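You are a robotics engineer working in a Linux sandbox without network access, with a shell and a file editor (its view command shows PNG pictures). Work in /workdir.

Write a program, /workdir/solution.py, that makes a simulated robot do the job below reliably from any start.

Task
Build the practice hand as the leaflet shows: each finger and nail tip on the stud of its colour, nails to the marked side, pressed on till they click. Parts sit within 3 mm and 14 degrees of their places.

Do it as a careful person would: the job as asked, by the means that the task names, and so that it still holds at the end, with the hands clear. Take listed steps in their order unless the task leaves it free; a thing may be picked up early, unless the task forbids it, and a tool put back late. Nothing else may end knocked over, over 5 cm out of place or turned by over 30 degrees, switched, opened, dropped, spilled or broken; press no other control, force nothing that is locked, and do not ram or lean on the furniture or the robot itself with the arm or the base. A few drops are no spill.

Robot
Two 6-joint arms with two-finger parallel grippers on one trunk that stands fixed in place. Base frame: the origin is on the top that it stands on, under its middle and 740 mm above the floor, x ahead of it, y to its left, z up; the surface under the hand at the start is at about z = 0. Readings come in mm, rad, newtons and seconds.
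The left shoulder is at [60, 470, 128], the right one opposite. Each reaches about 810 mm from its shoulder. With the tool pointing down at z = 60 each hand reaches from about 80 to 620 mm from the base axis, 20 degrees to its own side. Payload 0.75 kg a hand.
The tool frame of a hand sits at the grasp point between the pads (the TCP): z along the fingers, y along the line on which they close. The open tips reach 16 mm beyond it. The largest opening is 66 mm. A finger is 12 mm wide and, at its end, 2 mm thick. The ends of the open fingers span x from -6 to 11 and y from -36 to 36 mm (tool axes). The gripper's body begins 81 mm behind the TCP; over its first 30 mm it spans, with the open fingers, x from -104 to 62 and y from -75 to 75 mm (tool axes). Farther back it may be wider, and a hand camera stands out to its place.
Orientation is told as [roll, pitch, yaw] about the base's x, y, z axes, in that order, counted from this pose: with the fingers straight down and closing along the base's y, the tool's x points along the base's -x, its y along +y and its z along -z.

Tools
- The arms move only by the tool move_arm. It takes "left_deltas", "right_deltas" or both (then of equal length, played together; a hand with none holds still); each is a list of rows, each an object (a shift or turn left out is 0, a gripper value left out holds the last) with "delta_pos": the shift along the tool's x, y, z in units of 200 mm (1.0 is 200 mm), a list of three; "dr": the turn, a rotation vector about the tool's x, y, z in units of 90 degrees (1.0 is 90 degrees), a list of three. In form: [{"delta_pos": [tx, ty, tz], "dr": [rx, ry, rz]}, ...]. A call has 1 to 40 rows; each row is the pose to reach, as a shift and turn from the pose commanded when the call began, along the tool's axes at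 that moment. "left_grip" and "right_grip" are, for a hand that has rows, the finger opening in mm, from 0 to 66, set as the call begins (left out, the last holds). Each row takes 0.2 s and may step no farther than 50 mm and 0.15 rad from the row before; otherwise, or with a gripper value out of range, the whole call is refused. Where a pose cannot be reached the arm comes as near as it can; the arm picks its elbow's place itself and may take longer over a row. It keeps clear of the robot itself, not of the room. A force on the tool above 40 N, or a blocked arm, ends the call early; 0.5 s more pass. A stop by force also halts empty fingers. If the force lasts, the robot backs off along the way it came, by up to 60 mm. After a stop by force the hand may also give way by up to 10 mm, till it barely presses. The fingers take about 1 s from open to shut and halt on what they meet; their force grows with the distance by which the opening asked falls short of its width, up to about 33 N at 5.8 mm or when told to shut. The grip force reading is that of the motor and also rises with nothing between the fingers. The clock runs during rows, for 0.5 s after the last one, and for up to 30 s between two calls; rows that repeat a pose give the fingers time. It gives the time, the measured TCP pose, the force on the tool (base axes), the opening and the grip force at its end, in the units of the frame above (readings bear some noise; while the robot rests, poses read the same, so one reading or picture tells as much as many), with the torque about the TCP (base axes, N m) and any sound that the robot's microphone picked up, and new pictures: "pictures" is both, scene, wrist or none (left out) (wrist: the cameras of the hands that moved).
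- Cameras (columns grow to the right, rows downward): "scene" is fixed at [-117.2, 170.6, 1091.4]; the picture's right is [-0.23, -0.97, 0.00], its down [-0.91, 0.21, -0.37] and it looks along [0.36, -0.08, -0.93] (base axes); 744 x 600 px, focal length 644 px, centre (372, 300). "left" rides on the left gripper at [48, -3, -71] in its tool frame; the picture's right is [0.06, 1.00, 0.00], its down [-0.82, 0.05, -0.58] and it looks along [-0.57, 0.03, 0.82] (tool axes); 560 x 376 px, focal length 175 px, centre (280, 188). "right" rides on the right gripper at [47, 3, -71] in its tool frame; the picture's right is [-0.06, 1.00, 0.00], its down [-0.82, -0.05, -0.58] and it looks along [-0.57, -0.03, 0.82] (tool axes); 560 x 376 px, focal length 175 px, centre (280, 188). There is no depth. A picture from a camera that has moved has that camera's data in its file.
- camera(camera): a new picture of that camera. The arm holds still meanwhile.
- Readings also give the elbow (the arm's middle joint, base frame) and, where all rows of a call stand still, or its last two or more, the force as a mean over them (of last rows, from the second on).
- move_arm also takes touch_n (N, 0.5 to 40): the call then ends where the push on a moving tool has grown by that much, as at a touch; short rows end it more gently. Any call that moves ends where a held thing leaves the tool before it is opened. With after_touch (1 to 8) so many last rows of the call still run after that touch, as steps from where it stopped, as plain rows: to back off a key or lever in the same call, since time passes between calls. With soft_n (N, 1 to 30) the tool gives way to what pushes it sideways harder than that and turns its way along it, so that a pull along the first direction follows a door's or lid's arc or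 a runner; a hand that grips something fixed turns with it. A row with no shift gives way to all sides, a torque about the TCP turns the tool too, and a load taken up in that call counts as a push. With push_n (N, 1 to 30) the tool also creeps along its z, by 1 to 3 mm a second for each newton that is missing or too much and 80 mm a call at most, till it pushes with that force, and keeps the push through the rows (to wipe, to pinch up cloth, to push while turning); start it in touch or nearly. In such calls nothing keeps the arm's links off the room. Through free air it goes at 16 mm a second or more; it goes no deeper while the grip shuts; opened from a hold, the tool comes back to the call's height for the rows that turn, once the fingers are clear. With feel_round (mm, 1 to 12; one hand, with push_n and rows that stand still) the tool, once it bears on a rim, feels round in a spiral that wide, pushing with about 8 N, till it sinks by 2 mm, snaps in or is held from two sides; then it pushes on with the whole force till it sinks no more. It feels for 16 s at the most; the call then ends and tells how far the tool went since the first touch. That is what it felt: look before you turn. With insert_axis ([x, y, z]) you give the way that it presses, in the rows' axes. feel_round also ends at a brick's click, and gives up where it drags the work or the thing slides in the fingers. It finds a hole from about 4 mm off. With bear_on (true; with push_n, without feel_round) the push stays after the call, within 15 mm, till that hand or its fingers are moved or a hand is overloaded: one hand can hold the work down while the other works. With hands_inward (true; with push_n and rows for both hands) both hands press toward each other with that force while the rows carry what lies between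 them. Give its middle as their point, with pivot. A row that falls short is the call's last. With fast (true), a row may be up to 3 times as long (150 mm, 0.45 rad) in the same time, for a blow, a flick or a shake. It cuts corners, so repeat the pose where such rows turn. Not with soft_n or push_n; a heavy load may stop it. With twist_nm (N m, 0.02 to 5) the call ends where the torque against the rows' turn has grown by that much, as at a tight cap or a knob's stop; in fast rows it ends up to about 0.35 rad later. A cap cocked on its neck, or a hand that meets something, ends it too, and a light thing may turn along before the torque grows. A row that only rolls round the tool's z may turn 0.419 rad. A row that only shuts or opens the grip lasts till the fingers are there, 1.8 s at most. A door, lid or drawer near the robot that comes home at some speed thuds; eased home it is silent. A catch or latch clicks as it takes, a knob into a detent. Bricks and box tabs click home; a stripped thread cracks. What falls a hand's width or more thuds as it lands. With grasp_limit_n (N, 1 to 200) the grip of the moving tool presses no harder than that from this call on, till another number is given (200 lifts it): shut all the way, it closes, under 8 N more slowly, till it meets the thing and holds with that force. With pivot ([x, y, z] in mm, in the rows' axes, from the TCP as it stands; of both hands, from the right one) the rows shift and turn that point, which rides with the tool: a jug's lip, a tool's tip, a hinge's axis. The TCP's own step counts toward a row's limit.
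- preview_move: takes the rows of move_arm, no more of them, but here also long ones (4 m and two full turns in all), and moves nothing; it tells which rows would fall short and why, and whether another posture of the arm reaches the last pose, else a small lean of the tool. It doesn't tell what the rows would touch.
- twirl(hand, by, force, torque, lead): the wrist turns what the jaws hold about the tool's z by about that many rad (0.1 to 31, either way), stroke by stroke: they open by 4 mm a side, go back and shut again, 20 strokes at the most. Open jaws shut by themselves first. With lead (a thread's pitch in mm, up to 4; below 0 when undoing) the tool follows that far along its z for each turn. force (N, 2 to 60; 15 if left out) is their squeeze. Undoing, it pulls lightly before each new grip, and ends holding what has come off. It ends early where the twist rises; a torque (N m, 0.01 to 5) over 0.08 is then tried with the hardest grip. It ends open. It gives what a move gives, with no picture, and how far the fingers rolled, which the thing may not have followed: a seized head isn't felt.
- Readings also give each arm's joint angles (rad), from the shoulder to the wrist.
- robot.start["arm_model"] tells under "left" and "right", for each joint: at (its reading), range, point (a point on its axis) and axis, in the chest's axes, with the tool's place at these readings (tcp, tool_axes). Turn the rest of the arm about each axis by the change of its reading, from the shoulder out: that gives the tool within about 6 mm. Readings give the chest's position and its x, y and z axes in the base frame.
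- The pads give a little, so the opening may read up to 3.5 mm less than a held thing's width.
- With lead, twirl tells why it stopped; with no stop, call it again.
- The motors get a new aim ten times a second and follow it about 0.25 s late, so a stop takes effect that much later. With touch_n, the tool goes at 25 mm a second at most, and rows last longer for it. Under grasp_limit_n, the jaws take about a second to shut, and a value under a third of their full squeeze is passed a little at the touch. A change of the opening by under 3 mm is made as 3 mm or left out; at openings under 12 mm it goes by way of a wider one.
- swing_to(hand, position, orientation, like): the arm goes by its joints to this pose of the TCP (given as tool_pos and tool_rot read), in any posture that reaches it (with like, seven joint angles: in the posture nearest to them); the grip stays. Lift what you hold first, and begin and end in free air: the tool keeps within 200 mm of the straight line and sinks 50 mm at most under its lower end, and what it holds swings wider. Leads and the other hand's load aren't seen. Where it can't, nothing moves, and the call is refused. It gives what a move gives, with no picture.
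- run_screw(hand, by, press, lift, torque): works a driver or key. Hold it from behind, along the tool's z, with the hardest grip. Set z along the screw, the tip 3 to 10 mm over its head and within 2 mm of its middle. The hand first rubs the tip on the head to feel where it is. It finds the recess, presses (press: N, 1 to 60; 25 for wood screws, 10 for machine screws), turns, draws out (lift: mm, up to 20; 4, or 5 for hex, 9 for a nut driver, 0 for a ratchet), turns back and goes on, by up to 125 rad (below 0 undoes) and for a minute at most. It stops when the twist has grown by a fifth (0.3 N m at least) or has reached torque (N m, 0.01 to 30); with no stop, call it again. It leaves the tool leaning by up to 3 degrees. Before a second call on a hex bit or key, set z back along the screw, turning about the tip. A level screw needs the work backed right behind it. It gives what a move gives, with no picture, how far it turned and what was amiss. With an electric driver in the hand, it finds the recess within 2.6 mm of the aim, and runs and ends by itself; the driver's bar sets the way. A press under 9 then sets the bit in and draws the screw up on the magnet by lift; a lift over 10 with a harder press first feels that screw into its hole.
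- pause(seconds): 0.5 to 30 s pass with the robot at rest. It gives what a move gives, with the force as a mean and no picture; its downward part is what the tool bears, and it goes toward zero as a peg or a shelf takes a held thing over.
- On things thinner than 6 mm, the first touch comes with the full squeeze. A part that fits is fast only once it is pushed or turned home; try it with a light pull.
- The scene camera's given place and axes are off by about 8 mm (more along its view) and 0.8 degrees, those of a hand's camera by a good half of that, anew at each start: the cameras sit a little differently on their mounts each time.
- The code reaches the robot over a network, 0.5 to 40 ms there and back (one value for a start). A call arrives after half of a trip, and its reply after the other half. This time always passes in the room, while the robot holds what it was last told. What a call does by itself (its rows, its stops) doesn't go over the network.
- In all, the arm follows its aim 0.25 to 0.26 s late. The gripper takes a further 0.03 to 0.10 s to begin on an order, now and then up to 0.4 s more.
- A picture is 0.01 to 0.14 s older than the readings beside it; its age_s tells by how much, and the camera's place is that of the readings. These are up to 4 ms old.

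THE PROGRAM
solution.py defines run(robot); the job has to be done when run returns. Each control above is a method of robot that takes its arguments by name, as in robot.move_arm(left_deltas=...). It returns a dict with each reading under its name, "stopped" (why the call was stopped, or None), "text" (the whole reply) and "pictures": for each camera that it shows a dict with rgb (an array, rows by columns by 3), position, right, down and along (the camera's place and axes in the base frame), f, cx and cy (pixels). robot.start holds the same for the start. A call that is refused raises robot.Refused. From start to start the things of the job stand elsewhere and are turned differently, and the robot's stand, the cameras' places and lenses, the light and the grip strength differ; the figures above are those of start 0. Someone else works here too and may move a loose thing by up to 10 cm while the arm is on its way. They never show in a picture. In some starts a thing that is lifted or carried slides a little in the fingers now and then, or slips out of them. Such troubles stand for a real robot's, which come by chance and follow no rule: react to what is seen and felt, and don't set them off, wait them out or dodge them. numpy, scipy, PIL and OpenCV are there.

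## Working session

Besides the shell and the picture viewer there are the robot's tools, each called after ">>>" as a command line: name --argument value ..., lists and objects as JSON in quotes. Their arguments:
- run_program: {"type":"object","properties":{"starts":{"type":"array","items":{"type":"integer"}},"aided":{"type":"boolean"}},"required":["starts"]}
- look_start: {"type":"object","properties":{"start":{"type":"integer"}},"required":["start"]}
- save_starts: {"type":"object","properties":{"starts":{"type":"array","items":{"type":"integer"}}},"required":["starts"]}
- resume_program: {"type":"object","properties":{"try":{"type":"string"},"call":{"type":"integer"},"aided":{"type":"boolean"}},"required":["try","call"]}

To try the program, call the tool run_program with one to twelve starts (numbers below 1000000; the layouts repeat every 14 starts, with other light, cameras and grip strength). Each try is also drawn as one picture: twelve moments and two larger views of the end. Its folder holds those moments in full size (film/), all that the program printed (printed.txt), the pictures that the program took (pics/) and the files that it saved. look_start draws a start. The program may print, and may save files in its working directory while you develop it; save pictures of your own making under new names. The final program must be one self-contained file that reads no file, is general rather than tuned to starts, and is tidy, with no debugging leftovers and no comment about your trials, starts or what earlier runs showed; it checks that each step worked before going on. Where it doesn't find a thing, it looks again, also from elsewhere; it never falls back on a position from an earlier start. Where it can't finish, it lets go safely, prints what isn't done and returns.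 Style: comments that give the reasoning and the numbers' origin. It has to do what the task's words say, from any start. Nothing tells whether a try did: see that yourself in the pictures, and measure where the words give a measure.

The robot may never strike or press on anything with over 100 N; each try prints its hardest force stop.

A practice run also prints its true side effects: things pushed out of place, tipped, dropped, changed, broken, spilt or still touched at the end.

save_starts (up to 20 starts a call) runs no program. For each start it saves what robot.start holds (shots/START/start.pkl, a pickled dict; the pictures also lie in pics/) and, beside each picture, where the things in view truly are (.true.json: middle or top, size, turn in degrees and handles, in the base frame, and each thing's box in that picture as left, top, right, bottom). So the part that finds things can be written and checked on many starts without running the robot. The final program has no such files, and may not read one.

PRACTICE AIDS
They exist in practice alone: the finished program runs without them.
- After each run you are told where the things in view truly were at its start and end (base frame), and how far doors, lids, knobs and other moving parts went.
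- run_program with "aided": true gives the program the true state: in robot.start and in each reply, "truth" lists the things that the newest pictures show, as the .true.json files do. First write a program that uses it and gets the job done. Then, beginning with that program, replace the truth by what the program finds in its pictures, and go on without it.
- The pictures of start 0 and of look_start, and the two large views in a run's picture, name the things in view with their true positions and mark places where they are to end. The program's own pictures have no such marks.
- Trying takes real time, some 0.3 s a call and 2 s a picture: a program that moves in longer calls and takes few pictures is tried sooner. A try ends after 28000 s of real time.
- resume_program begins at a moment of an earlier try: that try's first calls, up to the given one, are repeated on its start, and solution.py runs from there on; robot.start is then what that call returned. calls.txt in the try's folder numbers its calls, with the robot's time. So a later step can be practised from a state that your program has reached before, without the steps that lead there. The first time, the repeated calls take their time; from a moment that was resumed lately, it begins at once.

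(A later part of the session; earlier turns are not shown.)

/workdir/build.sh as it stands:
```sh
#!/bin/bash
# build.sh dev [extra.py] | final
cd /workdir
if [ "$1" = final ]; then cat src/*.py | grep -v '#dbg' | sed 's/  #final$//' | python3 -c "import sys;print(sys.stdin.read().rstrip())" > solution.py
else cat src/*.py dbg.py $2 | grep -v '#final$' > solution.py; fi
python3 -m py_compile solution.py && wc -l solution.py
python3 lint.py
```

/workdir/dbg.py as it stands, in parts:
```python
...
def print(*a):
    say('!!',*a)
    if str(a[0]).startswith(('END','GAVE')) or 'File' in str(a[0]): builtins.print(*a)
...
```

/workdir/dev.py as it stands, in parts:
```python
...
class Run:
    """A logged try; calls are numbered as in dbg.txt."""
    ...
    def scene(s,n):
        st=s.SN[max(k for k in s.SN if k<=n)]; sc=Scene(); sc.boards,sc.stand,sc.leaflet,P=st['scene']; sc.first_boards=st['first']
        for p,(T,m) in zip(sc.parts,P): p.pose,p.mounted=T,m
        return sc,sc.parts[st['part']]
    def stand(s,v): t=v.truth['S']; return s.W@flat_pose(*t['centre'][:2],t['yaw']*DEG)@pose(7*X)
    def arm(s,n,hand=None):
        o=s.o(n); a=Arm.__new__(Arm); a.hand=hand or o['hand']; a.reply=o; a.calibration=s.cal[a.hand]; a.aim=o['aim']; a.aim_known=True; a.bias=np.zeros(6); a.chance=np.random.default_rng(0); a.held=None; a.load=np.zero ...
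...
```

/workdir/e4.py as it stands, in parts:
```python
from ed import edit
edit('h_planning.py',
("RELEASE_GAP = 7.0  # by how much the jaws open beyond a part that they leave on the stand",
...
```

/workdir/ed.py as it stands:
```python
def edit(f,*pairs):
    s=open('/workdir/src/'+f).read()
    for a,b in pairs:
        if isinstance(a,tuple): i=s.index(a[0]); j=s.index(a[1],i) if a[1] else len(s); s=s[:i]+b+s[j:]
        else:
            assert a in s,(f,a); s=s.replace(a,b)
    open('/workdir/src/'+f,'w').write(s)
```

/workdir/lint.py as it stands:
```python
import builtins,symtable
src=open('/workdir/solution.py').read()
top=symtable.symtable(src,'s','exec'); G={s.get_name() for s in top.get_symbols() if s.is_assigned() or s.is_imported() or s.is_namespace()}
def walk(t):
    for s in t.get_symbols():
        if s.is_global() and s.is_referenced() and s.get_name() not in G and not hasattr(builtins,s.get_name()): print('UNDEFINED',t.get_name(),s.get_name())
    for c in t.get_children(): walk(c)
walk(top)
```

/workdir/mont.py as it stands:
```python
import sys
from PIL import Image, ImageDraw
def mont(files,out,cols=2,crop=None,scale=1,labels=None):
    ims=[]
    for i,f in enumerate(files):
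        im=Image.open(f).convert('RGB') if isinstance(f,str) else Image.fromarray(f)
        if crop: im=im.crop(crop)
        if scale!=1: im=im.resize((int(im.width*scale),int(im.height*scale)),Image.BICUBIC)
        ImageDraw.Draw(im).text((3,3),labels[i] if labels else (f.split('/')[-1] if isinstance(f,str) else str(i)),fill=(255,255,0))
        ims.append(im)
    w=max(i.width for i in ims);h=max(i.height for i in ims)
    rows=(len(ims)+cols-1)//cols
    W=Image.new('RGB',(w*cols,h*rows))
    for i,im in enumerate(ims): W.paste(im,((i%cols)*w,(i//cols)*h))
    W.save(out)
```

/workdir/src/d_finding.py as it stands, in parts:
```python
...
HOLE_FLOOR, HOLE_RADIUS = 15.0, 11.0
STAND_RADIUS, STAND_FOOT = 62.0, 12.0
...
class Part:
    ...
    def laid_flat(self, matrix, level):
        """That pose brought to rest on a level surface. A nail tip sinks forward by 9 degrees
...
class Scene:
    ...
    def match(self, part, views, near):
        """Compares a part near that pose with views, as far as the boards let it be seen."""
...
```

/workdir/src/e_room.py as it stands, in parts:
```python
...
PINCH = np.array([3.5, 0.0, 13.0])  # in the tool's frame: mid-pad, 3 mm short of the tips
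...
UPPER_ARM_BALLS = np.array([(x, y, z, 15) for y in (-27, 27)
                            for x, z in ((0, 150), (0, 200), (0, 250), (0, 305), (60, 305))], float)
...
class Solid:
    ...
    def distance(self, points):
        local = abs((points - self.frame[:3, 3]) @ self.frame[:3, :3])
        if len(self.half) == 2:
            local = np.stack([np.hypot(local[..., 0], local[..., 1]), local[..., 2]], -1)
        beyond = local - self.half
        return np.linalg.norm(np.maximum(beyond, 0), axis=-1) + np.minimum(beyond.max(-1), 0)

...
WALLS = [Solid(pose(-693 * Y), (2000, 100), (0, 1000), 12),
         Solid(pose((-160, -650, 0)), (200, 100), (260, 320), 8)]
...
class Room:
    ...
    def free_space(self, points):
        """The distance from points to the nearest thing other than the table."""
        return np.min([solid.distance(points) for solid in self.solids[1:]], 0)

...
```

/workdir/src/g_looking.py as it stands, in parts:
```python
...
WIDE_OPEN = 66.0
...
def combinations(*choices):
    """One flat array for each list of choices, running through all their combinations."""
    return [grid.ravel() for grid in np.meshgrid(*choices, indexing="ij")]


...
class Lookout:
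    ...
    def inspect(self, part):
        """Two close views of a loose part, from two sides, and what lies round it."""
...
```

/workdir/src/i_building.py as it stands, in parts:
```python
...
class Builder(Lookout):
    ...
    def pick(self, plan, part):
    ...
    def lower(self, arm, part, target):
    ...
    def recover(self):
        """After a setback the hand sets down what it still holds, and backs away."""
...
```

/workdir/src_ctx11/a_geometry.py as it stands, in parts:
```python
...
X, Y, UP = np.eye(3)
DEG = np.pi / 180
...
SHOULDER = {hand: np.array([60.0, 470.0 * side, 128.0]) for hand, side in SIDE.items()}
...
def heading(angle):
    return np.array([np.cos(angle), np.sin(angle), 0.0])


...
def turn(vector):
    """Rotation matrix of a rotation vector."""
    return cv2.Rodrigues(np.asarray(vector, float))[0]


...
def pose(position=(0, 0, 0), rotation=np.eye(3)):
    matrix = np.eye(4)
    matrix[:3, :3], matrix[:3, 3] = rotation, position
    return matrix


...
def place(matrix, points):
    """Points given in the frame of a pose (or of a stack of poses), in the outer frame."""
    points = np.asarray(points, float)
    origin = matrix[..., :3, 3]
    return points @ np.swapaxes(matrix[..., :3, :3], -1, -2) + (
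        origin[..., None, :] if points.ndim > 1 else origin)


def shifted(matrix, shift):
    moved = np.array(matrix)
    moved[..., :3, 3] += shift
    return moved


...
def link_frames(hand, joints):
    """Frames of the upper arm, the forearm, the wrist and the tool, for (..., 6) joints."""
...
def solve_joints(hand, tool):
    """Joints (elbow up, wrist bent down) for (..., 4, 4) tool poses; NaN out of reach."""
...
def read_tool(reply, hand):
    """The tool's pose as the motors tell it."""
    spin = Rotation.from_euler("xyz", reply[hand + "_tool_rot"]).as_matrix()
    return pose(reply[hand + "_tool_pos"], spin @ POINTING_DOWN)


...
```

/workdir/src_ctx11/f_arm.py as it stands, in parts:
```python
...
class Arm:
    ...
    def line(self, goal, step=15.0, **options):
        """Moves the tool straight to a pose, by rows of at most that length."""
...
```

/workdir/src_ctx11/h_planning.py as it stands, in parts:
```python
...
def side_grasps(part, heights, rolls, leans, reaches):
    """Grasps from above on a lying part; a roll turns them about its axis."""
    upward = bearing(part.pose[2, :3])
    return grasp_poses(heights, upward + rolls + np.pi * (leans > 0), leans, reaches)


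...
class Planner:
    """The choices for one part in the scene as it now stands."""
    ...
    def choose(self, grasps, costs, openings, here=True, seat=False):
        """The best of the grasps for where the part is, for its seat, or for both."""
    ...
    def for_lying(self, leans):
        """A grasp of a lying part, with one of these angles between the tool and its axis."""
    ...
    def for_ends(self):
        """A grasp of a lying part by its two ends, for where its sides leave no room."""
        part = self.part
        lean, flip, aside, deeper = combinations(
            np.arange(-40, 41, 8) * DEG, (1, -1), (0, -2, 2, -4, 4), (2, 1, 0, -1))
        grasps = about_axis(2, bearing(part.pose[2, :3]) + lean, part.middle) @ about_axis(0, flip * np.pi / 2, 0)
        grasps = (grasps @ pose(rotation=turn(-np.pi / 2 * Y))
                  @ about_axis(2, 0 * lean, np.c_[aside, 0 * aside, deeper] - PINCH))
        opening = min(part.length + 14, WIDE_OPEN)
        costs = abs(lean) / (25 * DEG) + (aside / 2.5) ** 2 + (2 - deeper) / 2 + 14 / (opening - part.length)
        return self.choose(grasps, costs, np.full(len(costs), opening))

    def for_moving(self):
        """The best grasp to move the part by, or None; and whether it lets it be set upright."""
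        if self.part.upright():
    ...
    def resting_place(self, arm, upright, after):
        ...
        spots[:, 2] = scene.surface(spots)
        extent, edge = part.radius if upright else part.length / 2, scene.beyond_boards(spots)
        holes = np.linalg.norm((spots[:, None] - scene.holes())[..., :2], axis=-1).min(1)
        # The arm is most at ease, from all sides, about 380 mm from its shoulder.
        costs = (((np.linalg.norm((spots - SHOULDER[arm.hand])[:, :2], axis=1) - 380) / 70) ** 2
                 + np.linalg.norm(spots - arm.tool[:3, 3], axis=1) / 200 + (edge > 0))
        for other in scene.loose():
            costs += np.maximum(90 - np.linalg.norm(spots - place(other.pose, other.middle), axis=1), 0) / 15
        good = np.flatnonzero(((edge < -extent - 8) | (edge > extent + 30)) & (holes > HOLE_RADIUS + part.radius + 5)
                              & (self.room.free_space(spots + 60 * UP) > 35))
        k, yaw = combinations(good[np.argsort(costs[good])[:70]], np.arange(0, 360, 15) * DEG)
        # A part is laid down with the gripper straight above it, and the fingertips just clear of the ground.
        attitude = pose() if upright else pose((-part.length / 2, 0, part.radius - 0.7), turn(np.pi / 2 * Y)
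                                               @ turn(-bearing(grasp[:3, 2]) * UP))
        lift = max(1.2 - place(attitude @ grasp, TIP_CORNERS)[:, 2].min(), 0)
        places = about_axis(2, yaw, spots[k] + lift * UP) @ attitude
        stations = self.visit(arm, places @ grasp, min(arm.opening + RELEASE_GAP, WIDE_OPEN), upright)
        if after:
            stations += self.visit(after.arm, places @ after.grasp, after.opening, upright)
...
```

View /tmp/a.png

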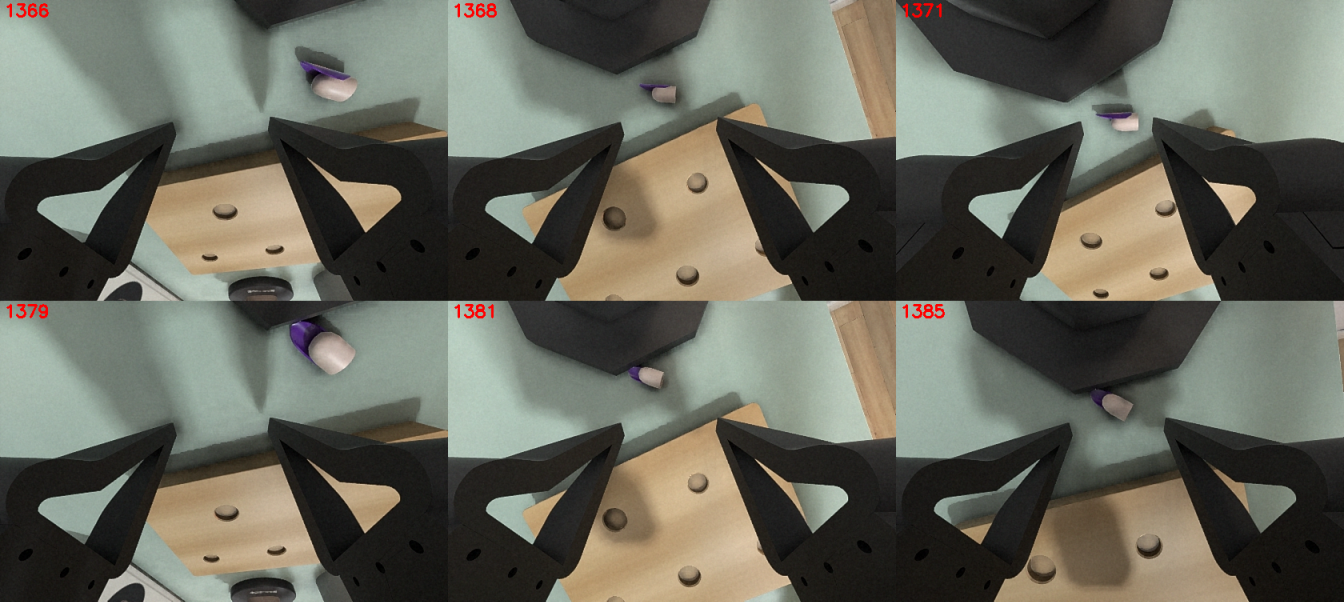

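```bash
cd /workdir && export OMP_NUM_THREADS=1 OPENBLAS_NUM_THREADS=1 && grep -n "def nail_shape" -A22 src/c_shapes.py; python3 - <<'EOF'
import glob,re
for f in sorted(glob.glob('/workdir/runs/0[234]*/dbg.txt')):
    L=open(f).read().split('\n')
    for i,l in enumerate(L):
        m=re.match(r'#(\d+) plan (\w+) lean (\S+) pinch (\[.*\]) open\+(\d+)',l)
        if m and int(m[5])>20:
            rest=L[i+1:i+14]; w=next((x for x in rest if ' width ' in x),''); part=L[i-1].split()[2] if 'move' in L[i-1] else [x for x in L[i-4:i] if 'move' in x][-1].split()[2]
            nxt=next((x for x in rest if '!!' in x or '==' in x),'')
            print(f.split('/')[-2][:11],m[1],part,m[3],m[4],w.split('width')[-1],nxt[:60] if '!!' in nxt else '')
EOF
```

```text
105:def nail_shape(colour):
106-    """A domed tip, and a pointed shell on its nail side, drawn as four strips."""
107-    radius, length = NAILS[colour]
108-    rise = 1.1 * radius
109-    dome = [((radius - 1) * np.cos(a), length - 12.5 - rise + rise * np.sin(a)) for a in (0, 0.5, 0.9, 1.3)]
110-    pieces = [turned([(radius - 1, 0)] + dome, SKIN)]
111-    heights = np.r_[5.4, 11.4 + (length - 11.4) * np.array([0, 0.45, 0.78, 1])]
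112-    widths, flare = np.array([31, 51, 49, 37, 5]) * DEG, 0.67 * (heights / length) ** 2
113-    for low in (-1, -0.5, 0, 0.5):
114-        corners = np.concatenate([
115-            np.c_[out * np.sin(share * widths), -out * np.cos(share * widths) - flare, heights]
116-            for share in (low, low + 0.5) for out in (radius - 0.45, radius + 0.25)])
117-        pieces.append((corners, PAINT, corners.mean(0) * [1, 1, 0] + pieces[0][2]))
118-    return Shape(pieces, [colour])
119-
120-
121-def stand_shape():
122-    """The palm's top with its five coloured collars and studs."""
123-    rim = [(-47, 0), (-42, 7), (-42, -7), (0, 12), (0, -12), (42, 7), (42, -7), (47, 0)]
124-    shape = Shape([(np.array([(x, y, z) for x, y in rim for z in (85.0, 103)]), SKIN, 80 * UP)], [])
125-    for colour, collar in COLLARS.items():
126-        disc = turned([(FINGERS[colour][0] - 0.7, z) for z in (-0.3, 0)], PAINT)
127-        shape += Shape([disc, stud(0)], [colour]).moved(pose(collar))
022_start16 90 Fy -90 [ 2.   0.3 27. ]  53.8 49 56 
022_start16 306 Fp -90 [ 2. -0. 22.]  43.8 39 46 
022_start16 401 Nr -90 [-0.9  0.5 21. ]  40.5 24 44 #410 !! The red nail tip: the right arm stopped in row 4 (ri
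022_start19 252 Fy -90 [ 1.9 -0.6 27. ]  53.6 49 56 
022_start19 452 Fb -90 [ 2. -0. 29.]  57.6 53 60 
022_start19 634 Nr -90 [-2.   0.4 21. ]  29.2 24 44 
022_start19 731 Ny -90 [-0.8 -1.8 19. ]  38.0 20 40 
022_start22 249 Fb -90 [-0.4  2.2 29. ]  57.6 53 60 
022_start22 329 Fp -90 [ 2.  -0.4 22. ]  #333 !! The purple finger: it is not where it was.
022_start22 398 Fp -90 [ 2.   0.2 22. ]  43.8 39 46 
022_start22 416 Fp -90 [ 2.  0. 22.]  43.8 39 46 
022_start22 649 Ny -90 [ 0.  0. 19.]  25.9 20 40 
022_start25 139 Fy -90 [ 2.  0. 27.]  53.9 49 56 
022_start25 859 Nb -90 [ 0.   0.  18.5]  35.3 19 39 
022_start31 209 Fb -90 [ 2.5  1.4 29. ]  57.6 53 60 
022_start34 454 Ny -90 [ 0.  0. 19.]  37.4 20 40 
022_start34 528 Ng -90 [ 0.1 -2.  20. ]  27.1 22 42 
022_start34 612 Nb -90 [ 1.8 -0.8 18.5]  0.2 19 39 #618 !! The blue nail tip: the jaws shut to 0 mm, not on it.
023_start42 550 Np -90 [-1.   0.2 17.5]  34.9 17 37 
023_start43 111 Fy -90 [ 1.8  0.8 27. ]  53.6 49 56 
023_start43 322 Fp -90 [ 2.  0. 22.]  43.7 39 46 
023_start46 559 Ng -90 [-1.  -0.1 20. ]  27.7 22 42 
023_start46 640 Nb -90 [-1.   0.3 18.5]  #656 !! The blue nail tip: the right arm stopped in row 1 (r
023_start46 684 Nb -90 [-2.   0.3 18.5]  24.4 19 39 
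023_start49 97 Fy -90 [ 1.7  1.4 27. ]  53.8 49 56 
023_start49 331 Fp -90 [ 2.  -0.3 22. ]  43.7 39 46 
023_start49 563 Ng -90 [ 1.1  1.9 20. ]  26.6 22 42 
023_start49 652 Nb -90 [ 1.9  0.6 18.5]  #665 !! The blue nail tip: the right arm stopped in row 1 (r
023_start49 673 Nb -90 [ 1.9  0.6 18.5]  36.1 19 39 
023_start51 203 Fp -90 [ 1.   0.3 22. ]  43.8 39 46 
023_start51 615 Ng -90 [-0. -2. 20.]  26.7 22 42 
023_start51 785 Np -90 [ 0.3 -2.2 17.5]  34.5 17 37 
023_start52 121 Fy -90 [ 2.  0. 27.]  53.8 49 56 
023_start52 620 Ng -90 [ 1.5 -1.3 20. ]  39.5 22 42 #630 !! The green nail tip: the right arm stopped in row 14 
026_start44 97 Fy -90 [ 2.   0.3 27. ]  53.5 49 56 
026_start44 300 Fp -90 [ 2.  0. 22.]  43.8 39 46 
026_start44 404 Nr -90 [-1.9  0.5 21. ]  29.0 24 44 
026_start44 525 Ng -90 [ 3.2  2.6 20. ]  26.6 22 42 
026_start47 185 Fy -90 [ 2. -0. 27.]  53.7 49 56 
026_start47 528 Nr -90 [-2.   0.4 21. ]  29.4 24 44 
026_start47 638 Ny -90 [-1.9  0.5 19. ]  26.1 20 40 
026_start50 195 Fb -90 [ 0.9 -0.4 29. ]  57.9 53 60 
026_start50 283 Fp -90 [ 2.  0. 22.]  43.8 39 46 
026_start50 435 Ny -90 [-2.   0.4 19. ]  25.3 20 40 
026_start53 137 Fy -90 [ 2.  0. 27.]  53.9 49 56 
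026_start53 312 Fb -90 [ 2.  0. 29.]  57.6 53 60 
026_start54 102 Fy -90 [ 1.5 -1.6 27. ]  53.8 49 56 
026_start54 217 Fb -90 [ 2.  0. 29.]  57.8 53 60 
026_start54 388 Ng -90 [ 1.3 -1.5 20. ]  27.0 22 42 
026_start55 59 Fr -90 [ 2. -0. 20.]  #64 !! The red finger: it is not where it was.
026_start55 312 Fp -90 [ 2.  0. 22.]  43.7 39 46 
026_start55 659 Np -90 [-1.  -0.  17.5]  22.1 17 37 
030_start58 92 Fy -90 [ 2.   0.3 27. ]  53.6 49 56 
030_start58 325 Fp -90 [ 2.  0. 22.]  43.7 39 46 
030_start58 441 Nr -90 [-2.   0.4 21. ]  29.3 24 44 
030_start58 563 Ng -90 [ 3.3  2.5 20. ]  27.0 22 42 
030_start63 92 Fy -90 [ 1.5  1.6 27. ]  53.8 49 56 #96 !! The yellow finger: the left arm stopped in row 3 (lef
030_start63 103 Fy -90 [ 1.5  1.6 27. ]  53.8 49 56 
030_start63 316 Fp -90 [ 0.7 -2.1 22. ]  43.7 39 46 
030_start64 207 Fb -90 [ 0.9 -0.4 29. ]  57.8 53 60 
030_start64 351 Fp -90 [ 2.  0. 22.]  #356 !! The purple finger: it is not where it was.
030_start64 421 Fp -90 [ 2.  -0.2 22. ]  43.7 39 46 
030_start64 438 Fp -90 [ 2. -0. 22.]  43.7 39 46 
030_start64 459 Fp -90 [ 2.  0. 22.]  43.7 39 46 
030_start64 478 Fp -90 [ 2. -0. 22.]  43.7 39 46 
030_start64 496 Fp -90 [ 2. -0. 22.]  43.7 39 46 
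030_start64 667 Ny -90 [-1.   0.1 19. ]  0.0 20 40 #674 !! The yellow nail tip: the jaws shut to 0 mm, not on i
030_start64 699 Ny -90 [-0.3 -2.  19. ]  25.1 20 40 
030_start68 87 Fy -90 [ 1.5 -1.6 27. ]  53.8 49 56 
030_start68 204 Fb -90 [ 2.  0. 29.]  #207 !! The blue finger: it is not where it was.
030_start68 447 Ng -90 [ 1.3 -1.5 20. ]  27.2 22 42 
030_start69 59 Fr -90 [ 2. -0. 20.]  39.6 35 42 
030_start69 255 Fp -90 [ 2.  -0.1 22. ]  43.7 39 46 
030_start69 620 Np -90 [ 0.   0.  17.5]  22.2 17 37 
030_start70 564 Np -90 [-1.   0.2 17.5]  21.8 17 37 
035_start71 126 Fy -90 [ 1.9  0.5 27. ]  53.8 49 56 
035_start71 363 Fp -90 [ 2.  0. 22.]  43.7 39 46 
035_start72 96 Fy -90 [ 2.   0.3 27. ]  53.6 49 56 
035_start72 302 Fp -90 [ 2.   0.1 22. ]  43.7 39 46 
035_start72 426 Nr -90 [-2.5 -1.3 21. ]  41.4 24 44 
035_start72 538 Ng -90 [ 2.3  3.3 20. ]  26.6 22 42 
035_start73 294 Fb -90 [ 2.5  1.4 29. ]  57.6 53 60 
035_start74 499 Ng -90 [-0.3  2.2 20. ]  27.1 22 42 #505 !! The green nail tip: the jaws did not get down round 
035_start74 511 Ng -90 [ 0.  0. 20.]  27.1 22 42 
035_start74 595 Nb -90 [ 0.   0.  18.5]  25.1 19 39 
035_start74 707 Np -90 [ 0.9 -0.5 17.5]  34.3 17 37 
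035_start77 91 Fy -90 [ 1.7  1.4 27. ]  53.7 49 56 
035_start77 225 Fb -90 [ 2. -0. 29.]  57.6 53 60 
035_start77 334 Fp -90 [ 2.  -0.3 22. ]  43.8 39 46 
035_start77 554 Ng -90 [ 1.   0.1 20. ]  27.1 22 42 
035_start78 202 Fb -90 [ 0.9 -0.4 29. ]  57.8 53 60 
035_start78 272 Fp -90 [ 2. -0. 22.]  43.6 39 46 
035_start78 427 Ny -90 [-1.   0.2 19. ]  24.8 20 40 
041_start10 653 Fb -90 [ 2.  0. 29.]  57.8 53 60 
041_start11 96 Fy -90 [ 2.   0.3 27. ]  53.7 49 56 
041_start11 321 Fp -90 [ 2.  0. 22.]  43.8 39 46 
041_start11 561 Ng -90 [ 3.5  2.2 20. ]  26.6 22 42 
041_start85 116 Fy -90 [ 1.9  0.5 27. ]  53.6 49 56 
041_start85 346 Fp -90 [ 2. -0. 22.]  43.7 39 46 
041_start86 102 Fy -90 [ 2.   0.3 27. ]  53.8 49 56 
041_start86 361 Fp -90 [ 2.  0. 22.]  #365 !! The purple finger: it is not where it was.
041_start86 518 Nr -90 [-2.   0.4 21. ]  28.3 24 44 
041_start86 629 Ng -90 [ 1.5  3.9 20. ]  26.6 22 42 
041_start89 135 Fy -90 [ 2.  -0.3 27. ]  53.7 49 56 
041_start89 471 Nr -90 [-1.9  0.5 21. ]  28.5 24 44 
041_start89 765 Np -90 [-0.5 -1.9 17.5]  34.1 17 37 
041_start93 666 Fp -90 [ 1.   0.3 22. ]  43.9 39 46 
041_start93 1276 Nb -90 [ 0.   0.  18.5]  24.8 19 39 
041_start93 1368 Np -90 [ 0.9 -0.4 17.5]  0.0 17 37 #1376 !! The purple nail tip: the jaws shut to 0 mm, not on 
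```

```bash
cd /workdir && export OMP_NUM_THREADS=1 OPENBLAS_NUM_THREADS=1 && cat > t_base.py <<'EOF'
from dev import *
def say(*a): pass
R=Run('041_start93'); sc,part=R.scene(1409); arm=R.arm(1409); part.failures=0
print(part.name,part.pose[:3,:].round(2), np.linalg.norm((place(part.pose,part.middle)-SHOULDER['right'])[:2]))
pl=Planner(sc,part,[arm])
def trial(leans,skews,rolls=np.arange(-36,37,12),heights=(12,10.5,13.5,9,15)):
    h,roll,lean,reach,gap,skew=combinations(heights,np.array(rolls)*DEG,np.array(leans)*DEG,(5.5,3.5,2.5),(14,9,6),np.array(skews)*DEG)
    g=side_grasps(part,h,roll,lean,reach)
    up=part.pose[2,:3]; p=place(g,PINCH)
    S=np.array([pose(a,turn(s*up))@pose(-a) for a,s in zip(p,skew)])
    g=S@g; costs=abs(h-12)/3+(roll/(22*DEG))**2+(5.5-reach)/1.2+14/gap+(skew/(20*DEG))**2
    t=time.time(); plan=pl.choose(g,costs,2*part.radius+gap)
    if plan is None: return print(leans,skews,None,round(time.time()-t,1))
    i=np.argmin(abs(g-plan.grasp).sum((1,2))); print(leans,skews,'cost %.1f'%plan.cost,'h',h[i],'roll',roll[i]/DEG,'lean',lean[i]/DEG,'reach',reach[i],'gap',gap[i],'skew',skew[i]/DEG,round(time.time()-t,1))
trial((120,-120),(0,)); trial((135,-135),(0,)); trial((150,-150),(0,))
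trial((120,-120),(-30,-15,15,30)); trial((135,-135),(-30,-15,15,30))
EOF
python3 t_base.py
```

```text
purple nail tip [[   0.64    0.04    0.77   68.84]
 [   0.75    0.16   -0.64 -344.81]
 [  -0.15    0.99    0.07    6.68]] 116.18031495871483
(120, -120) (0,) None 0.3
(135, -135) (0,) cost 11.3 h 9.0 roll -12.0 lean 135.0 reach 2.5 gap 14 skew 0.0 0.3
(150, -150) (0,) None 0.3
(120, -120) (-30, -15, 15, 30) cost 13.3 h 9.0 roll 0.0 lean -119.99999999999999 reach 5.5 gap 14 skew -29.999999999999996 0.9
(135, -135) (-30, -15, 15, 30) None 1.1
```

```bash
cd /workdir && sed -n '/^#19[0-9] /,/^#251 /p' runs/041_start93/dbg.txt | grep -v "wiggle\|aim\|step" | cut -c1-140 | head -48; echo ....; sed -n '/^#4[0-9][0-9] == inspect Fg/,/^#472 /p' runs/041_start93/dbg.txt | grep  "creas\|inspect\|held\|!!\|down" | cut -c1-140 | head -30
```

```text
#190 held 0.70 w 16.2 foot [0.8 0.1 1.7] turn [ 0.  -0.6  0. ]  [-3.7  1.5  0.2] tilt -1 yaw 25
#190 slip taken over
#192 held 0.70 w 16.2 foot [-0.2  0.1  1.1] turn [-0.   0.4 -0. ]  [-3.8  1.3 -0.7] tilt 1 yaw 25
#192 slip taken over
#192 stand 0.93 moved [ 0.  -0.1  0. ] -0.0 [148.3  28.4   0. ] -6.3 ERR [-1.   0.8  0. ] 0.1
#192 seat [-0.3  0.1  0. ]
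#198 above [-0.6 -0.3 13.6] [-0.1  0.1 -0.3] F [-0.5  1.6  0.7] t=353 TRUE [ 0.5 -0.5 14.5] tilt 1 yaw -24
#199 touch [-0.3 -0.1  7.4] [-0.4 -0.  -0.2] F [-0.5 -2.2  3.5] t=354 TRUE [1.4 0.6 8.5] tilt 1 yaw -24
#203 above [-0.3  0.4 13.6] [ 0.2 -0.1 -0.1] F [-1.6  6.  -1.8] t=358 TRUE [ 1.5 -0.4 14.5] tilt 1 yaw -24
#204 touch [-0.1 -0.6  7.7] [-0.3  0.   0. ] F [-0.2  0.1  3.9] t=359 TRUE [ 2.5 -0.2  8.5] tilt 1 yaw -24
#215 above [ 0.2 -1.9 14.3] [-0.5 -0.1  0.1] F [ 1.9 -3.3 -0.1] t=372 TRUE [ 2.5 -0.2 15.5] tilt 1 yaw -24
#216 touch [-0.4 -1.   7.8] [-0.3  0.1 -0. ] F [-0.4 -2.8  5.6] t=372 TRUE [2.4 0.7 8.5] tilt 1 yaw -24
#222 above [-0.7 -0.1 13.4] [ 0.  -0.1 -0.3] F [-1.2  5.6  0. ] t=382 TRUE [-0.3 -1.6 14.5] tilt 1 yaw -24
#223 touch [-0.5 -1.   8.9] [ 0.  -0.   0.2] F [ 0.5 -2.1  9.5] t=382 TRUE [ 0.8 -2.5 10.5] tilt 1 yaw -24
#230 above [ 0.3  0.8 13. ] [ 0.2  0.1 -0.1] F [-0.9  5.9 -1.8] t=392 TRUE [ 0.3  1.5 13.5] tilt 1 yaw -24
#231 touch [ 0.5 -1.   7.5] [-0.1 -0.1  0. ] F [ 1.  -2.2  5.1] t=393 TRUE [0.4 0.5 8.5] tilt 1 yaw -24
#237 !! The green finger: it does not go onto its stud.
#238 target [160.  88.  12.]
#240 held 0.92 w 16.2 foot [ 1.   0.1 -0.3] turn [-0.   1.8 -0. ]  [-1.6 -0.7 -1. ] tilt 2 yaw 6
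#240 slip taken over
#243 down [ 0.1  1.1 -0.6] [0.3, 0.4, 5.4]
#245 == inspect Fg
#250 inspect Fg 0.94 [183. 117.   9.] tilt 90 ERR [-1.3  2.7 -0.3] tilt 0
#250 !! The green finger: it is not where it was.
#252 == inspect Fg
#305 SURVEY t=515 stand [149.1  27.8   0. ] -6.1 ERR [-0.1  0.3  0. ] 0.3
#305    Fg 1.03 [184. 116.   9.] tilt 90 ERR [-0.2  1.5 -0.3] tilt 0
#305    Fb 0.96 [ 44. 279.  44.] tilt 0 ERR [-0.2  1.5  0.1] tilt 0 yaw 9
#305    Fp 0.89 [106. 345.   7.] tilt 90 ERR [0.3 2.  0.2] tilt 0
#305    Nr 0.94 [  67. -120.    8.] tilt 99 ERR [ 0.5 -0.4 -0.3] tilt 0
#305    Ny 0.84 [ 177. -312.    7.] tilt 99 ERR [-0.2 -0.7 -0.2] tilt -0
#305    Ng 0.93 [ 246. -112.    9.] tilt 86 ERR [ 0.3 -0.8  0.4] tilt -1
#305    Nb 0.84 [ 248. -200.    7.] tilt 97 ERR [-1.3 -0.1 -0.1] tilt -2
#305    Np 0.71 [  77. -331.    7.] tilt 90 ERR [ 0.   0.9 -0.2] tilt -0
#310 inspect Fg 0.83 [184. 117.   9.] tilt 90 ERR [-0.3  2.4 -0.3] tilt 0
#310 move Fg 1.4 True
#310 plan left lean -45 pinch [-0.4  0.  29.2] open+14 roll -0
#314 hover 0.78 [-0.5 -0.6  0. ]
#314 hover Fg 0.83 [183. 116.   9.] tilt 90 ERR [-0.9  1.7 -0.3] tilt 0
#317 down [0.6 0.6 0.5] [0.7, -1.7, 1.7]
#317 at grasp [0.6 0.6 0.5] [0.7, -1.7, 1.7]
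#318 width 16.2 12.5 19
#319 target [196. 124.   0.]
#322 held 0.55 w 16.2 foot [ 1.5 -0.1  1.4] turn [ 0.   3.1 -0. ]  [-2.   0.5  1.5] tilt 2 yaw -14
#322 slip taken over
#326 down [ 0.9 -0.5  2.2] [-0.6, 2.7, 6.8]
#328 == inspect Fg
#334 inspect Fg 0.82 [198. 125.  32.] tilt 0 ERR [-0.7  0.3 -0.4] tilt 0 yaw -14
....
#466 == inspect Fg
#471 inspect Fg 0.89 [163. 119.  13.] tilt 104 ERR [-0.2  2.2  0.1] tilt 0
#471 !! The green finger: it is not where it was.
#473 == inspect Fg
#531 inspect Fg 0.75 [164. 119.   9.] tilt 90 ERR [ 0.6  2.7 -4.3] tilt -14
#540 down [0.7 1.4 1.4] [0.2, -1.5, 2.0]
#546 held 0.73 w 16.6 foot [-0.6 -0.1 -0.9] turn [-0.  -0.2  0. ]  [-3.  -2.8  2.5] tilt -14 yaw 54
#550 down [ 0.5 -0.6  3.4] [-0.4, 3.8, 11.5]
#552 == inspect Fg
#558 inspect Fg 0.80 [204. 135.  32.] tilt 0 ERR [-0.5  1.  -0.4] tilt 0 yaw 53
#558 creases 98 0.47 27
#560 creases 98 1.3 1
#560 creased Fg 0.80 [204. 135.  32.] tilt 0 ERR [-0.5  1.  -0.4] tilt 0 yaw 1
#570 down [0.4 0.7 2.1] [1.1, 0.6, 2.3]
#577 held 0.85 w 16.6 foot [-0.5  0.2  0. ] turn [ 0.  -0.6  0. ]  [-3.6  1.7  0.1] tilt -1 yaw 1
#579 held 0.74 w 16.6 foot [-0.9  0.2  0.6] turn [ 0.  -1.1  0. ]  [-3.2  1.4 -0.6] tilt 0 yaw 1
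#596 == inspect Fb
#600 inspect Fb 0.89 [ 45. 278.  44.] tilt 0 ERR [0.2 1.1 0. ] tilt 0 yaw 9
#600 creases -104 0.64 35
#600 creased Fb 0.89 [ 45. 278.  44.] tilt 0 ERR [0.2 1.1 0. ] tilt 0 yaw -5
#608 down [-0.5  1.6  1.5] [0.6, -0.2, 1.3]
#613 held 0.87 w 15.1 foot [0.1 0.1 1. ] turn [-0.  -1.9 -0. ]  [-2.   1.9  1.4] tilt 2 yaw -4
#615 held 0.78 w 14.8 foot [-0.  -0.   1.8] turn [-0.  -1.1 -0. ]  [-2.4  1.6  1.4] tilt 0 yaw -17
#640 == inspect Fp
#644 inspect Fp 0.74 [107. 344.   7.] tilt 90 ERR [1.4 1.5 0.2] tilt 0
#661 == inspect Fp
#666 inspect Fp 0.95 [106. 345.   7.] tilt 90 ERR [0.3 1.7 0.2] tilt 0
#672 down [0.4 0.2 1.1] [0.1, -0.9, 3.1]
#679 down [-0.8  0.4  1. ] [-0.5, 1.2, 5.5]
#681 == inspect Fp
```

```bash
cd /workdir && export OMP_NUM_THREADS=1 OPENBLAS_NUM_THREADS=1 && cat > t_base.py <<'EOF'
from dev import *
def say(*a): pass
R=Run('041_start93'); sc,part=R.scene(1409); arm=R.arm(1409); part.failures=0
rng=np.random.default_rng(1)
for r in (108,114,120,126,134):
    n=0; ok=np.zeros(3)
    while n<16:
        mid=SHOULDER['right']*[1,1,0]+r*heading(rng.uniform(20,100)*DEG)+7*UP
        ax=turn(rng.uniform(0,6.3)*UP)@turn(np.pi/2*Y)@turn(rng.uniform(0,6.3)*UP)
        part.pose=part.laid_flat(pose(mid-ax@part.middle,ax),0)
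        ends=place(part.pose,np.outer((0,20),UP))
        if np.linalg.norm((ends-SHOULDER['right'])[:,:2],axis=1).min()<104: continue
        n+=1; pl=Planner(sc,part,[arm])
        a=pl.for_moving()[0] is not None; b=a or pl.for_lying((135,-135)) is not None
        ok+=[a,b,b or pl.for_lying((128,142,30,-30,-128,-142)) is not None]
    print(r,ok/n,flush=True)
EOF
python3 t_base.py
```

```text
108 [0. 0. 0.]
114 [0.25 0.25 0.25]
120 [0.38 0.44 0.44]
126 [0.88 0.88 0.88]
134 [1. 1. 1.]
```

```bash
cd /workdir && export OMP_NUM_THREADS=1 OPENBLAS_NUM_THREADS=1 && python3 - <<'EOF'
from ed import edit
edit('h_planning.py',
("""        opening = min(part.length + 14, WIDE_OPEN)
        costs = abs(lean) / (25 * DEG) + (aside / 2.5) ** 2 + (2 - deeper) / 2 + 14 / (opening - part.length)
""","""        opening = min(part.length + 14, WIDE_OPEN)
        # A pad that catches a nail's point with its edge flicks it away. So where the shell
        # lies to one side, the pads keep 2 mm to the other, and meet the dome.
        astray = aside - 2 * part.is_nail * grasps[:, 1, 0]
        costs = abs(lean) / (25 * DEG) + (astray / 2.2) ** 2 + (2 - deeper) / 2 + 14 / (opening - part.length)
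"""),
("""        good = np.flatnonzero(((edge < -extent - 8) | (edge > extent + 30)) & (holes > HOLE_RADIUS + part.radius + 5)
                              & (self.room.free_space(spots + 60 * UP) > 35))
""","""        # The ground has to be level: no board's edge, no hole, and not the rim of the stand's foot.
        good = np.flatnonzero(((edge < -extent - 8) | (edge > extent + 30)) & (holes > HOLE_RADIUS + part.radius + 5)
                              & (np.linalg.norm(spots - scene.stand[:3, 3], axis=1) > STAND_RADIUS + extent + 10)
                              & (self.room.free_space(spots + 60 * UP) > 35))
"""))
EOF
cat > x_ends.py <<'EOF'
def first(job,part):
    for k in range(7):
        try:
            job.inspect(part)
            plan=Planner(job.scene,part,job.arms.values()).for_ends()
            if plan is None: print('no plan'); break
            origin=part.pose; up=origin[2,:3]
            job.pick(plan,part); w=plan.arm.opening
            plan.arm.line(shifted(plan.arm.tool,40*UP)); print('ENDS up',up.round(1),'pinch',place(plan.grasp,PINCH).round(1),'w',w,plan.arm.opening)
            job.lower(plan.arm,part,shifted(job.taken[1],np.array([0,2.,0.7])))
        except Setback as e:
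            print('ENDS',e); job.recover()
    return True
EOF
python3 mkres.py 041_start93 1364 - x_ends.py
```

```text
2369 solution.py
```

>>> resume_program --try "041_start93" --call 1364 --aided true

```text
start 93: the program ran to its end; ended at 2625 s after 135 calls; force stops 0; side effects: none; picture: runs/042_start93/film.png
truly, at the start (base frame, mm): practice hand stand middle [141.0, 28.0, 57.0], turned -7.0 degrees; practice thumb middle [94.0, 205.0, 35.0], turned -80.0 degrees; nail tip middle [64.0, -118.0, 8.0], turned -116.0 degrees; yellow banded finger middle [178.0, 219.0, 42.0], turned -45.0 degrees; nail tip middle [172.0, -311.0, 7.0], turned 78.0 degrees; green banded finger middle [204.0, 305.0, 47.0], turned -100.0 degrees; nail tip middle [243.0, -112.0, 9.0], turned 72.0 degrees; blue banded finger middle [46.0, 278.0, 44.0], turned -10.0 degrees; nail tip middle [246.0, -200.0, 7.0], turned 23.0 degrees; purple banded finger middle [108.0, 342.0, 8.0], turned -82.0 degrees; nail tip middle [72.0, -330.0, 7.0], turned 57.0 degrees; practice hand parts board middle [132.0, 252.0, 10.0], turned -80.0 degrees; towel middle [370.0, 779.0, 20.0], its own corners [[292.0, 677.0, 22.0], [346.0, 792.0, 2.0], [290.0, 905.0, 8.0], [485.0, 748.0, 3.0]], 36% lying open; practice hand parts board middle [115.0, -217.0, 10.0], turned -90.0 degrees
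truly, at the end (base frame, mm): practice hand stand middle [142.0, 31.0, 57.0], turned -6.0 degrees; practice thumb middle [84.0, 36.0, 90.0], turned -5.0 degrees; nail tip middle [84.0, 36.0, 121.0], turned -4.0 degrees; yellow banded finger middle [114.0, 33.0, 131.0], turned -8.0 degrees; nail tip middle [115.0, 33.0, 167.0], turned -5.0 degrees; green banded finger middle [137.0, 31.0, 136.0], turned -7.0 degrees; nail tip middle [137.0, 31.0, 177.0], turned -3.0 degrees; blue banded finger middle [160.0, 29.0, 133.0], turned 3.0 degrees; nail tip middle [160.0, 29.0, 171.0], turned -4.0 degrees; purple banded finger middle [183.0, 26.0, 126.0], turned -5.0 degrees; nail tip middle [129.0, -120.0, 27.0], turned -101.0 degrees; practice hand parts board middle [116.0, -202.0, 10.0], turned -89.0 degrees; practice hand leaflet middle [419.0, 19.0, 133.0], turned -86.0 degrees; practice hand parts board middle [133.0, 237.0, 10.0], turned -80.0 degrees
ENDS up [-1.   0.1  0. ] pinch [ 0.8  1.9 17.5] w 22.7 22.7
ENDS the right arm stopped in row 3 (right hand): the arm was blocked (upper arm on something outside); the commanded pose is now the measured one
ENDS up [-1.  -0.1 -0. ] pinch [-0.2  2.  17.5] w 21.6 21.6
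ENDS up [-1.   0.1  0. ] pinch [ 0.2  2.  17.5] w 22.0 22.0
ENDS up [-1. -0. -0.] pinch [-0.1  2.  17.5] w 21.6 21.6
ENDS up [-1.  -0.2 -0. ] pinch [-1.4  1.7 17.5] w 21.6 21.6
ENDS up [-1.  -0.2 -0. ] pinch [-1.3  1.8 17.5] w 22.0 21.2
END calls 135 real 1508 cpu 13 mounted 9 failures 0
```

```bash
cd /workdir && export OMP_NUM_THREADS=1 OPENBLAS_NUM_THREADS=1 && grep -n -B12 -A4 "blocked" runs/042_start93/dbg.txt | cut -c1-150 | head -24; cat > t_w.py <<'EOF'
from dev import *
import re
R=Run('042_start93')
n=[i+1+R.base for i,o in enumerate(R.L) if o.get('stopped')][0]
for k in range(n-6,n+3):
    o=R.o(k); q=solve_joints('right',read_tool(o,'right')); up=place(link_frames('right',q)[0],UPPER_ARM_BALLS[:,:3])
    print(k,q.round(2),[round((w.distance(up)-15).min(),1) for w in WALLS],o['right_force'],'leant' in o.get('text',''))
EOF
python3 t_w.py
```

```text
6-#1374 at grasp [-0.  -0.1  0.5] [-0.6, 0.6, 1.5]
7-#1375 width 22.7 17 37
8-#1377 !! ENDS up [-1.   0.1  0. ] pinch [ 0.8  1.9 17.5] w 22.7 22.7
9-#1377 target [  62.8 -325.     7.4]
10-#1380 down [ 0.1  0.1 -0.7] [0.5, 0.7, 4.7]
11-#1386 inspect Np 0.86 [  84. -334.    6.] tilt 93 ERR [0.1 1.4 0.4] tilt -6
12-#1386 plan right lean -90 pinch [-1.   0.  17.5] open+35 roll 3
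13-#1389 hover 0.78 [ 0.6 -0.6  0. ]
14-#1389 hover Np 0.86 [  85. -335.    6.] tilt 93 ERR [0.7 0.8 0.4] tilt -6
15-#1392 down [-0.1  0.3  0.4] [0.4, 0.7, 1.9]
16-#1392 at grasp [-0.1  0.3  0.4] [0.4, 0.7, 1.9]
17-#1393 width 22.7 17 37
18:#1395    >> right the right upper arm leant on something, up to 46 N | stopped in row 3 : the arm was blocked (upper arm on something outside)
19:#1395 !! ENDS the right arm stopped in row 3 (right hand): the arm was blocked (upper arm on something outside); the commanded pose is now the meas
20-#1396 !! While setting the purple nail tip down: there is no place to set it down.
21-#1396 target [ 193.2 -137.2   26.3]
22-#1401 down [ 1.1 -0.2  0.6] [0.9, -1.9, 7.4]
23-#1407 inspect Np 0.90 [ 168. -145.   27.] tilt 91 ERR [ 0.4 -1.9  0.6] tilt -8
1389 [ 1.25 -0.29  1.01  0.06  1.16  0.11] [np.float64(16.0), np.float64(17.0)] [0.0, 2.3, 0.3] False
1390 [ 1.24 -0.27  1.03  0.07  1.11  0.12] [np.float64(22.7), np.float64(20.1)] [-0.3, 0.1, 1.7] False
1391 [ 1.23 -0.26  1.02  0.07  1.11  0.12] [np.float64(25.8), np.float64(21.8)] [-2.0, -2.6, -0.3] False
1392 [ 1.23 -0.21  1.05  0.08  1.03  0.1 ] [np.float64(40.1), np.float64(30.7)] [0.4, 0.7, 1.9] False
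1393 [ 1.24 -0.2   1.05  0.08  1.03  0.11] [np.float64(41.9), np.float64(32.1)] [-0.1, -0.8, 0.9] False
1394 [ 1.23 -0.29  1.01  0.07  1.15  0.11] [np.float64(17.5), np.float64(16.8)] [-1.4, -0.4, -3.9] False
1395 [ 1.23 -0.36  0.94  0.06  1.33  0.13] [np.float64(-3.6), np.float64(6.8)] [-0.1, -1.2, 0.7] False
1396 [ 1.23 -0.36  0.94  0.06  1.33  0.13] [np.float64(-3.5), np.float64(6.9)] [-0.1, -1.5, -0.8] False
1397 [ 1.23  0.09  0.44 -0.05  1.07  2.25] [np.float64(112.3), np.float64(83.1)] [-2.4, -3.6, 0.3] False
```

```bash
cd /workdir && ./build.sh final && awk 'length>120' solution.py | wc -l; grep -c "dbg\|say(\|tell_\|TAG\|truth\|open(" solution.py; cp solution.py final_v3.py; md5sum solution.py; diff final_v2.py final_v3.py | grep -c '^[<>]'
```

```text
2205 solution.py
0
0
0a9d59b34abcaa51d03a0621603df06b  solution.py
10
```

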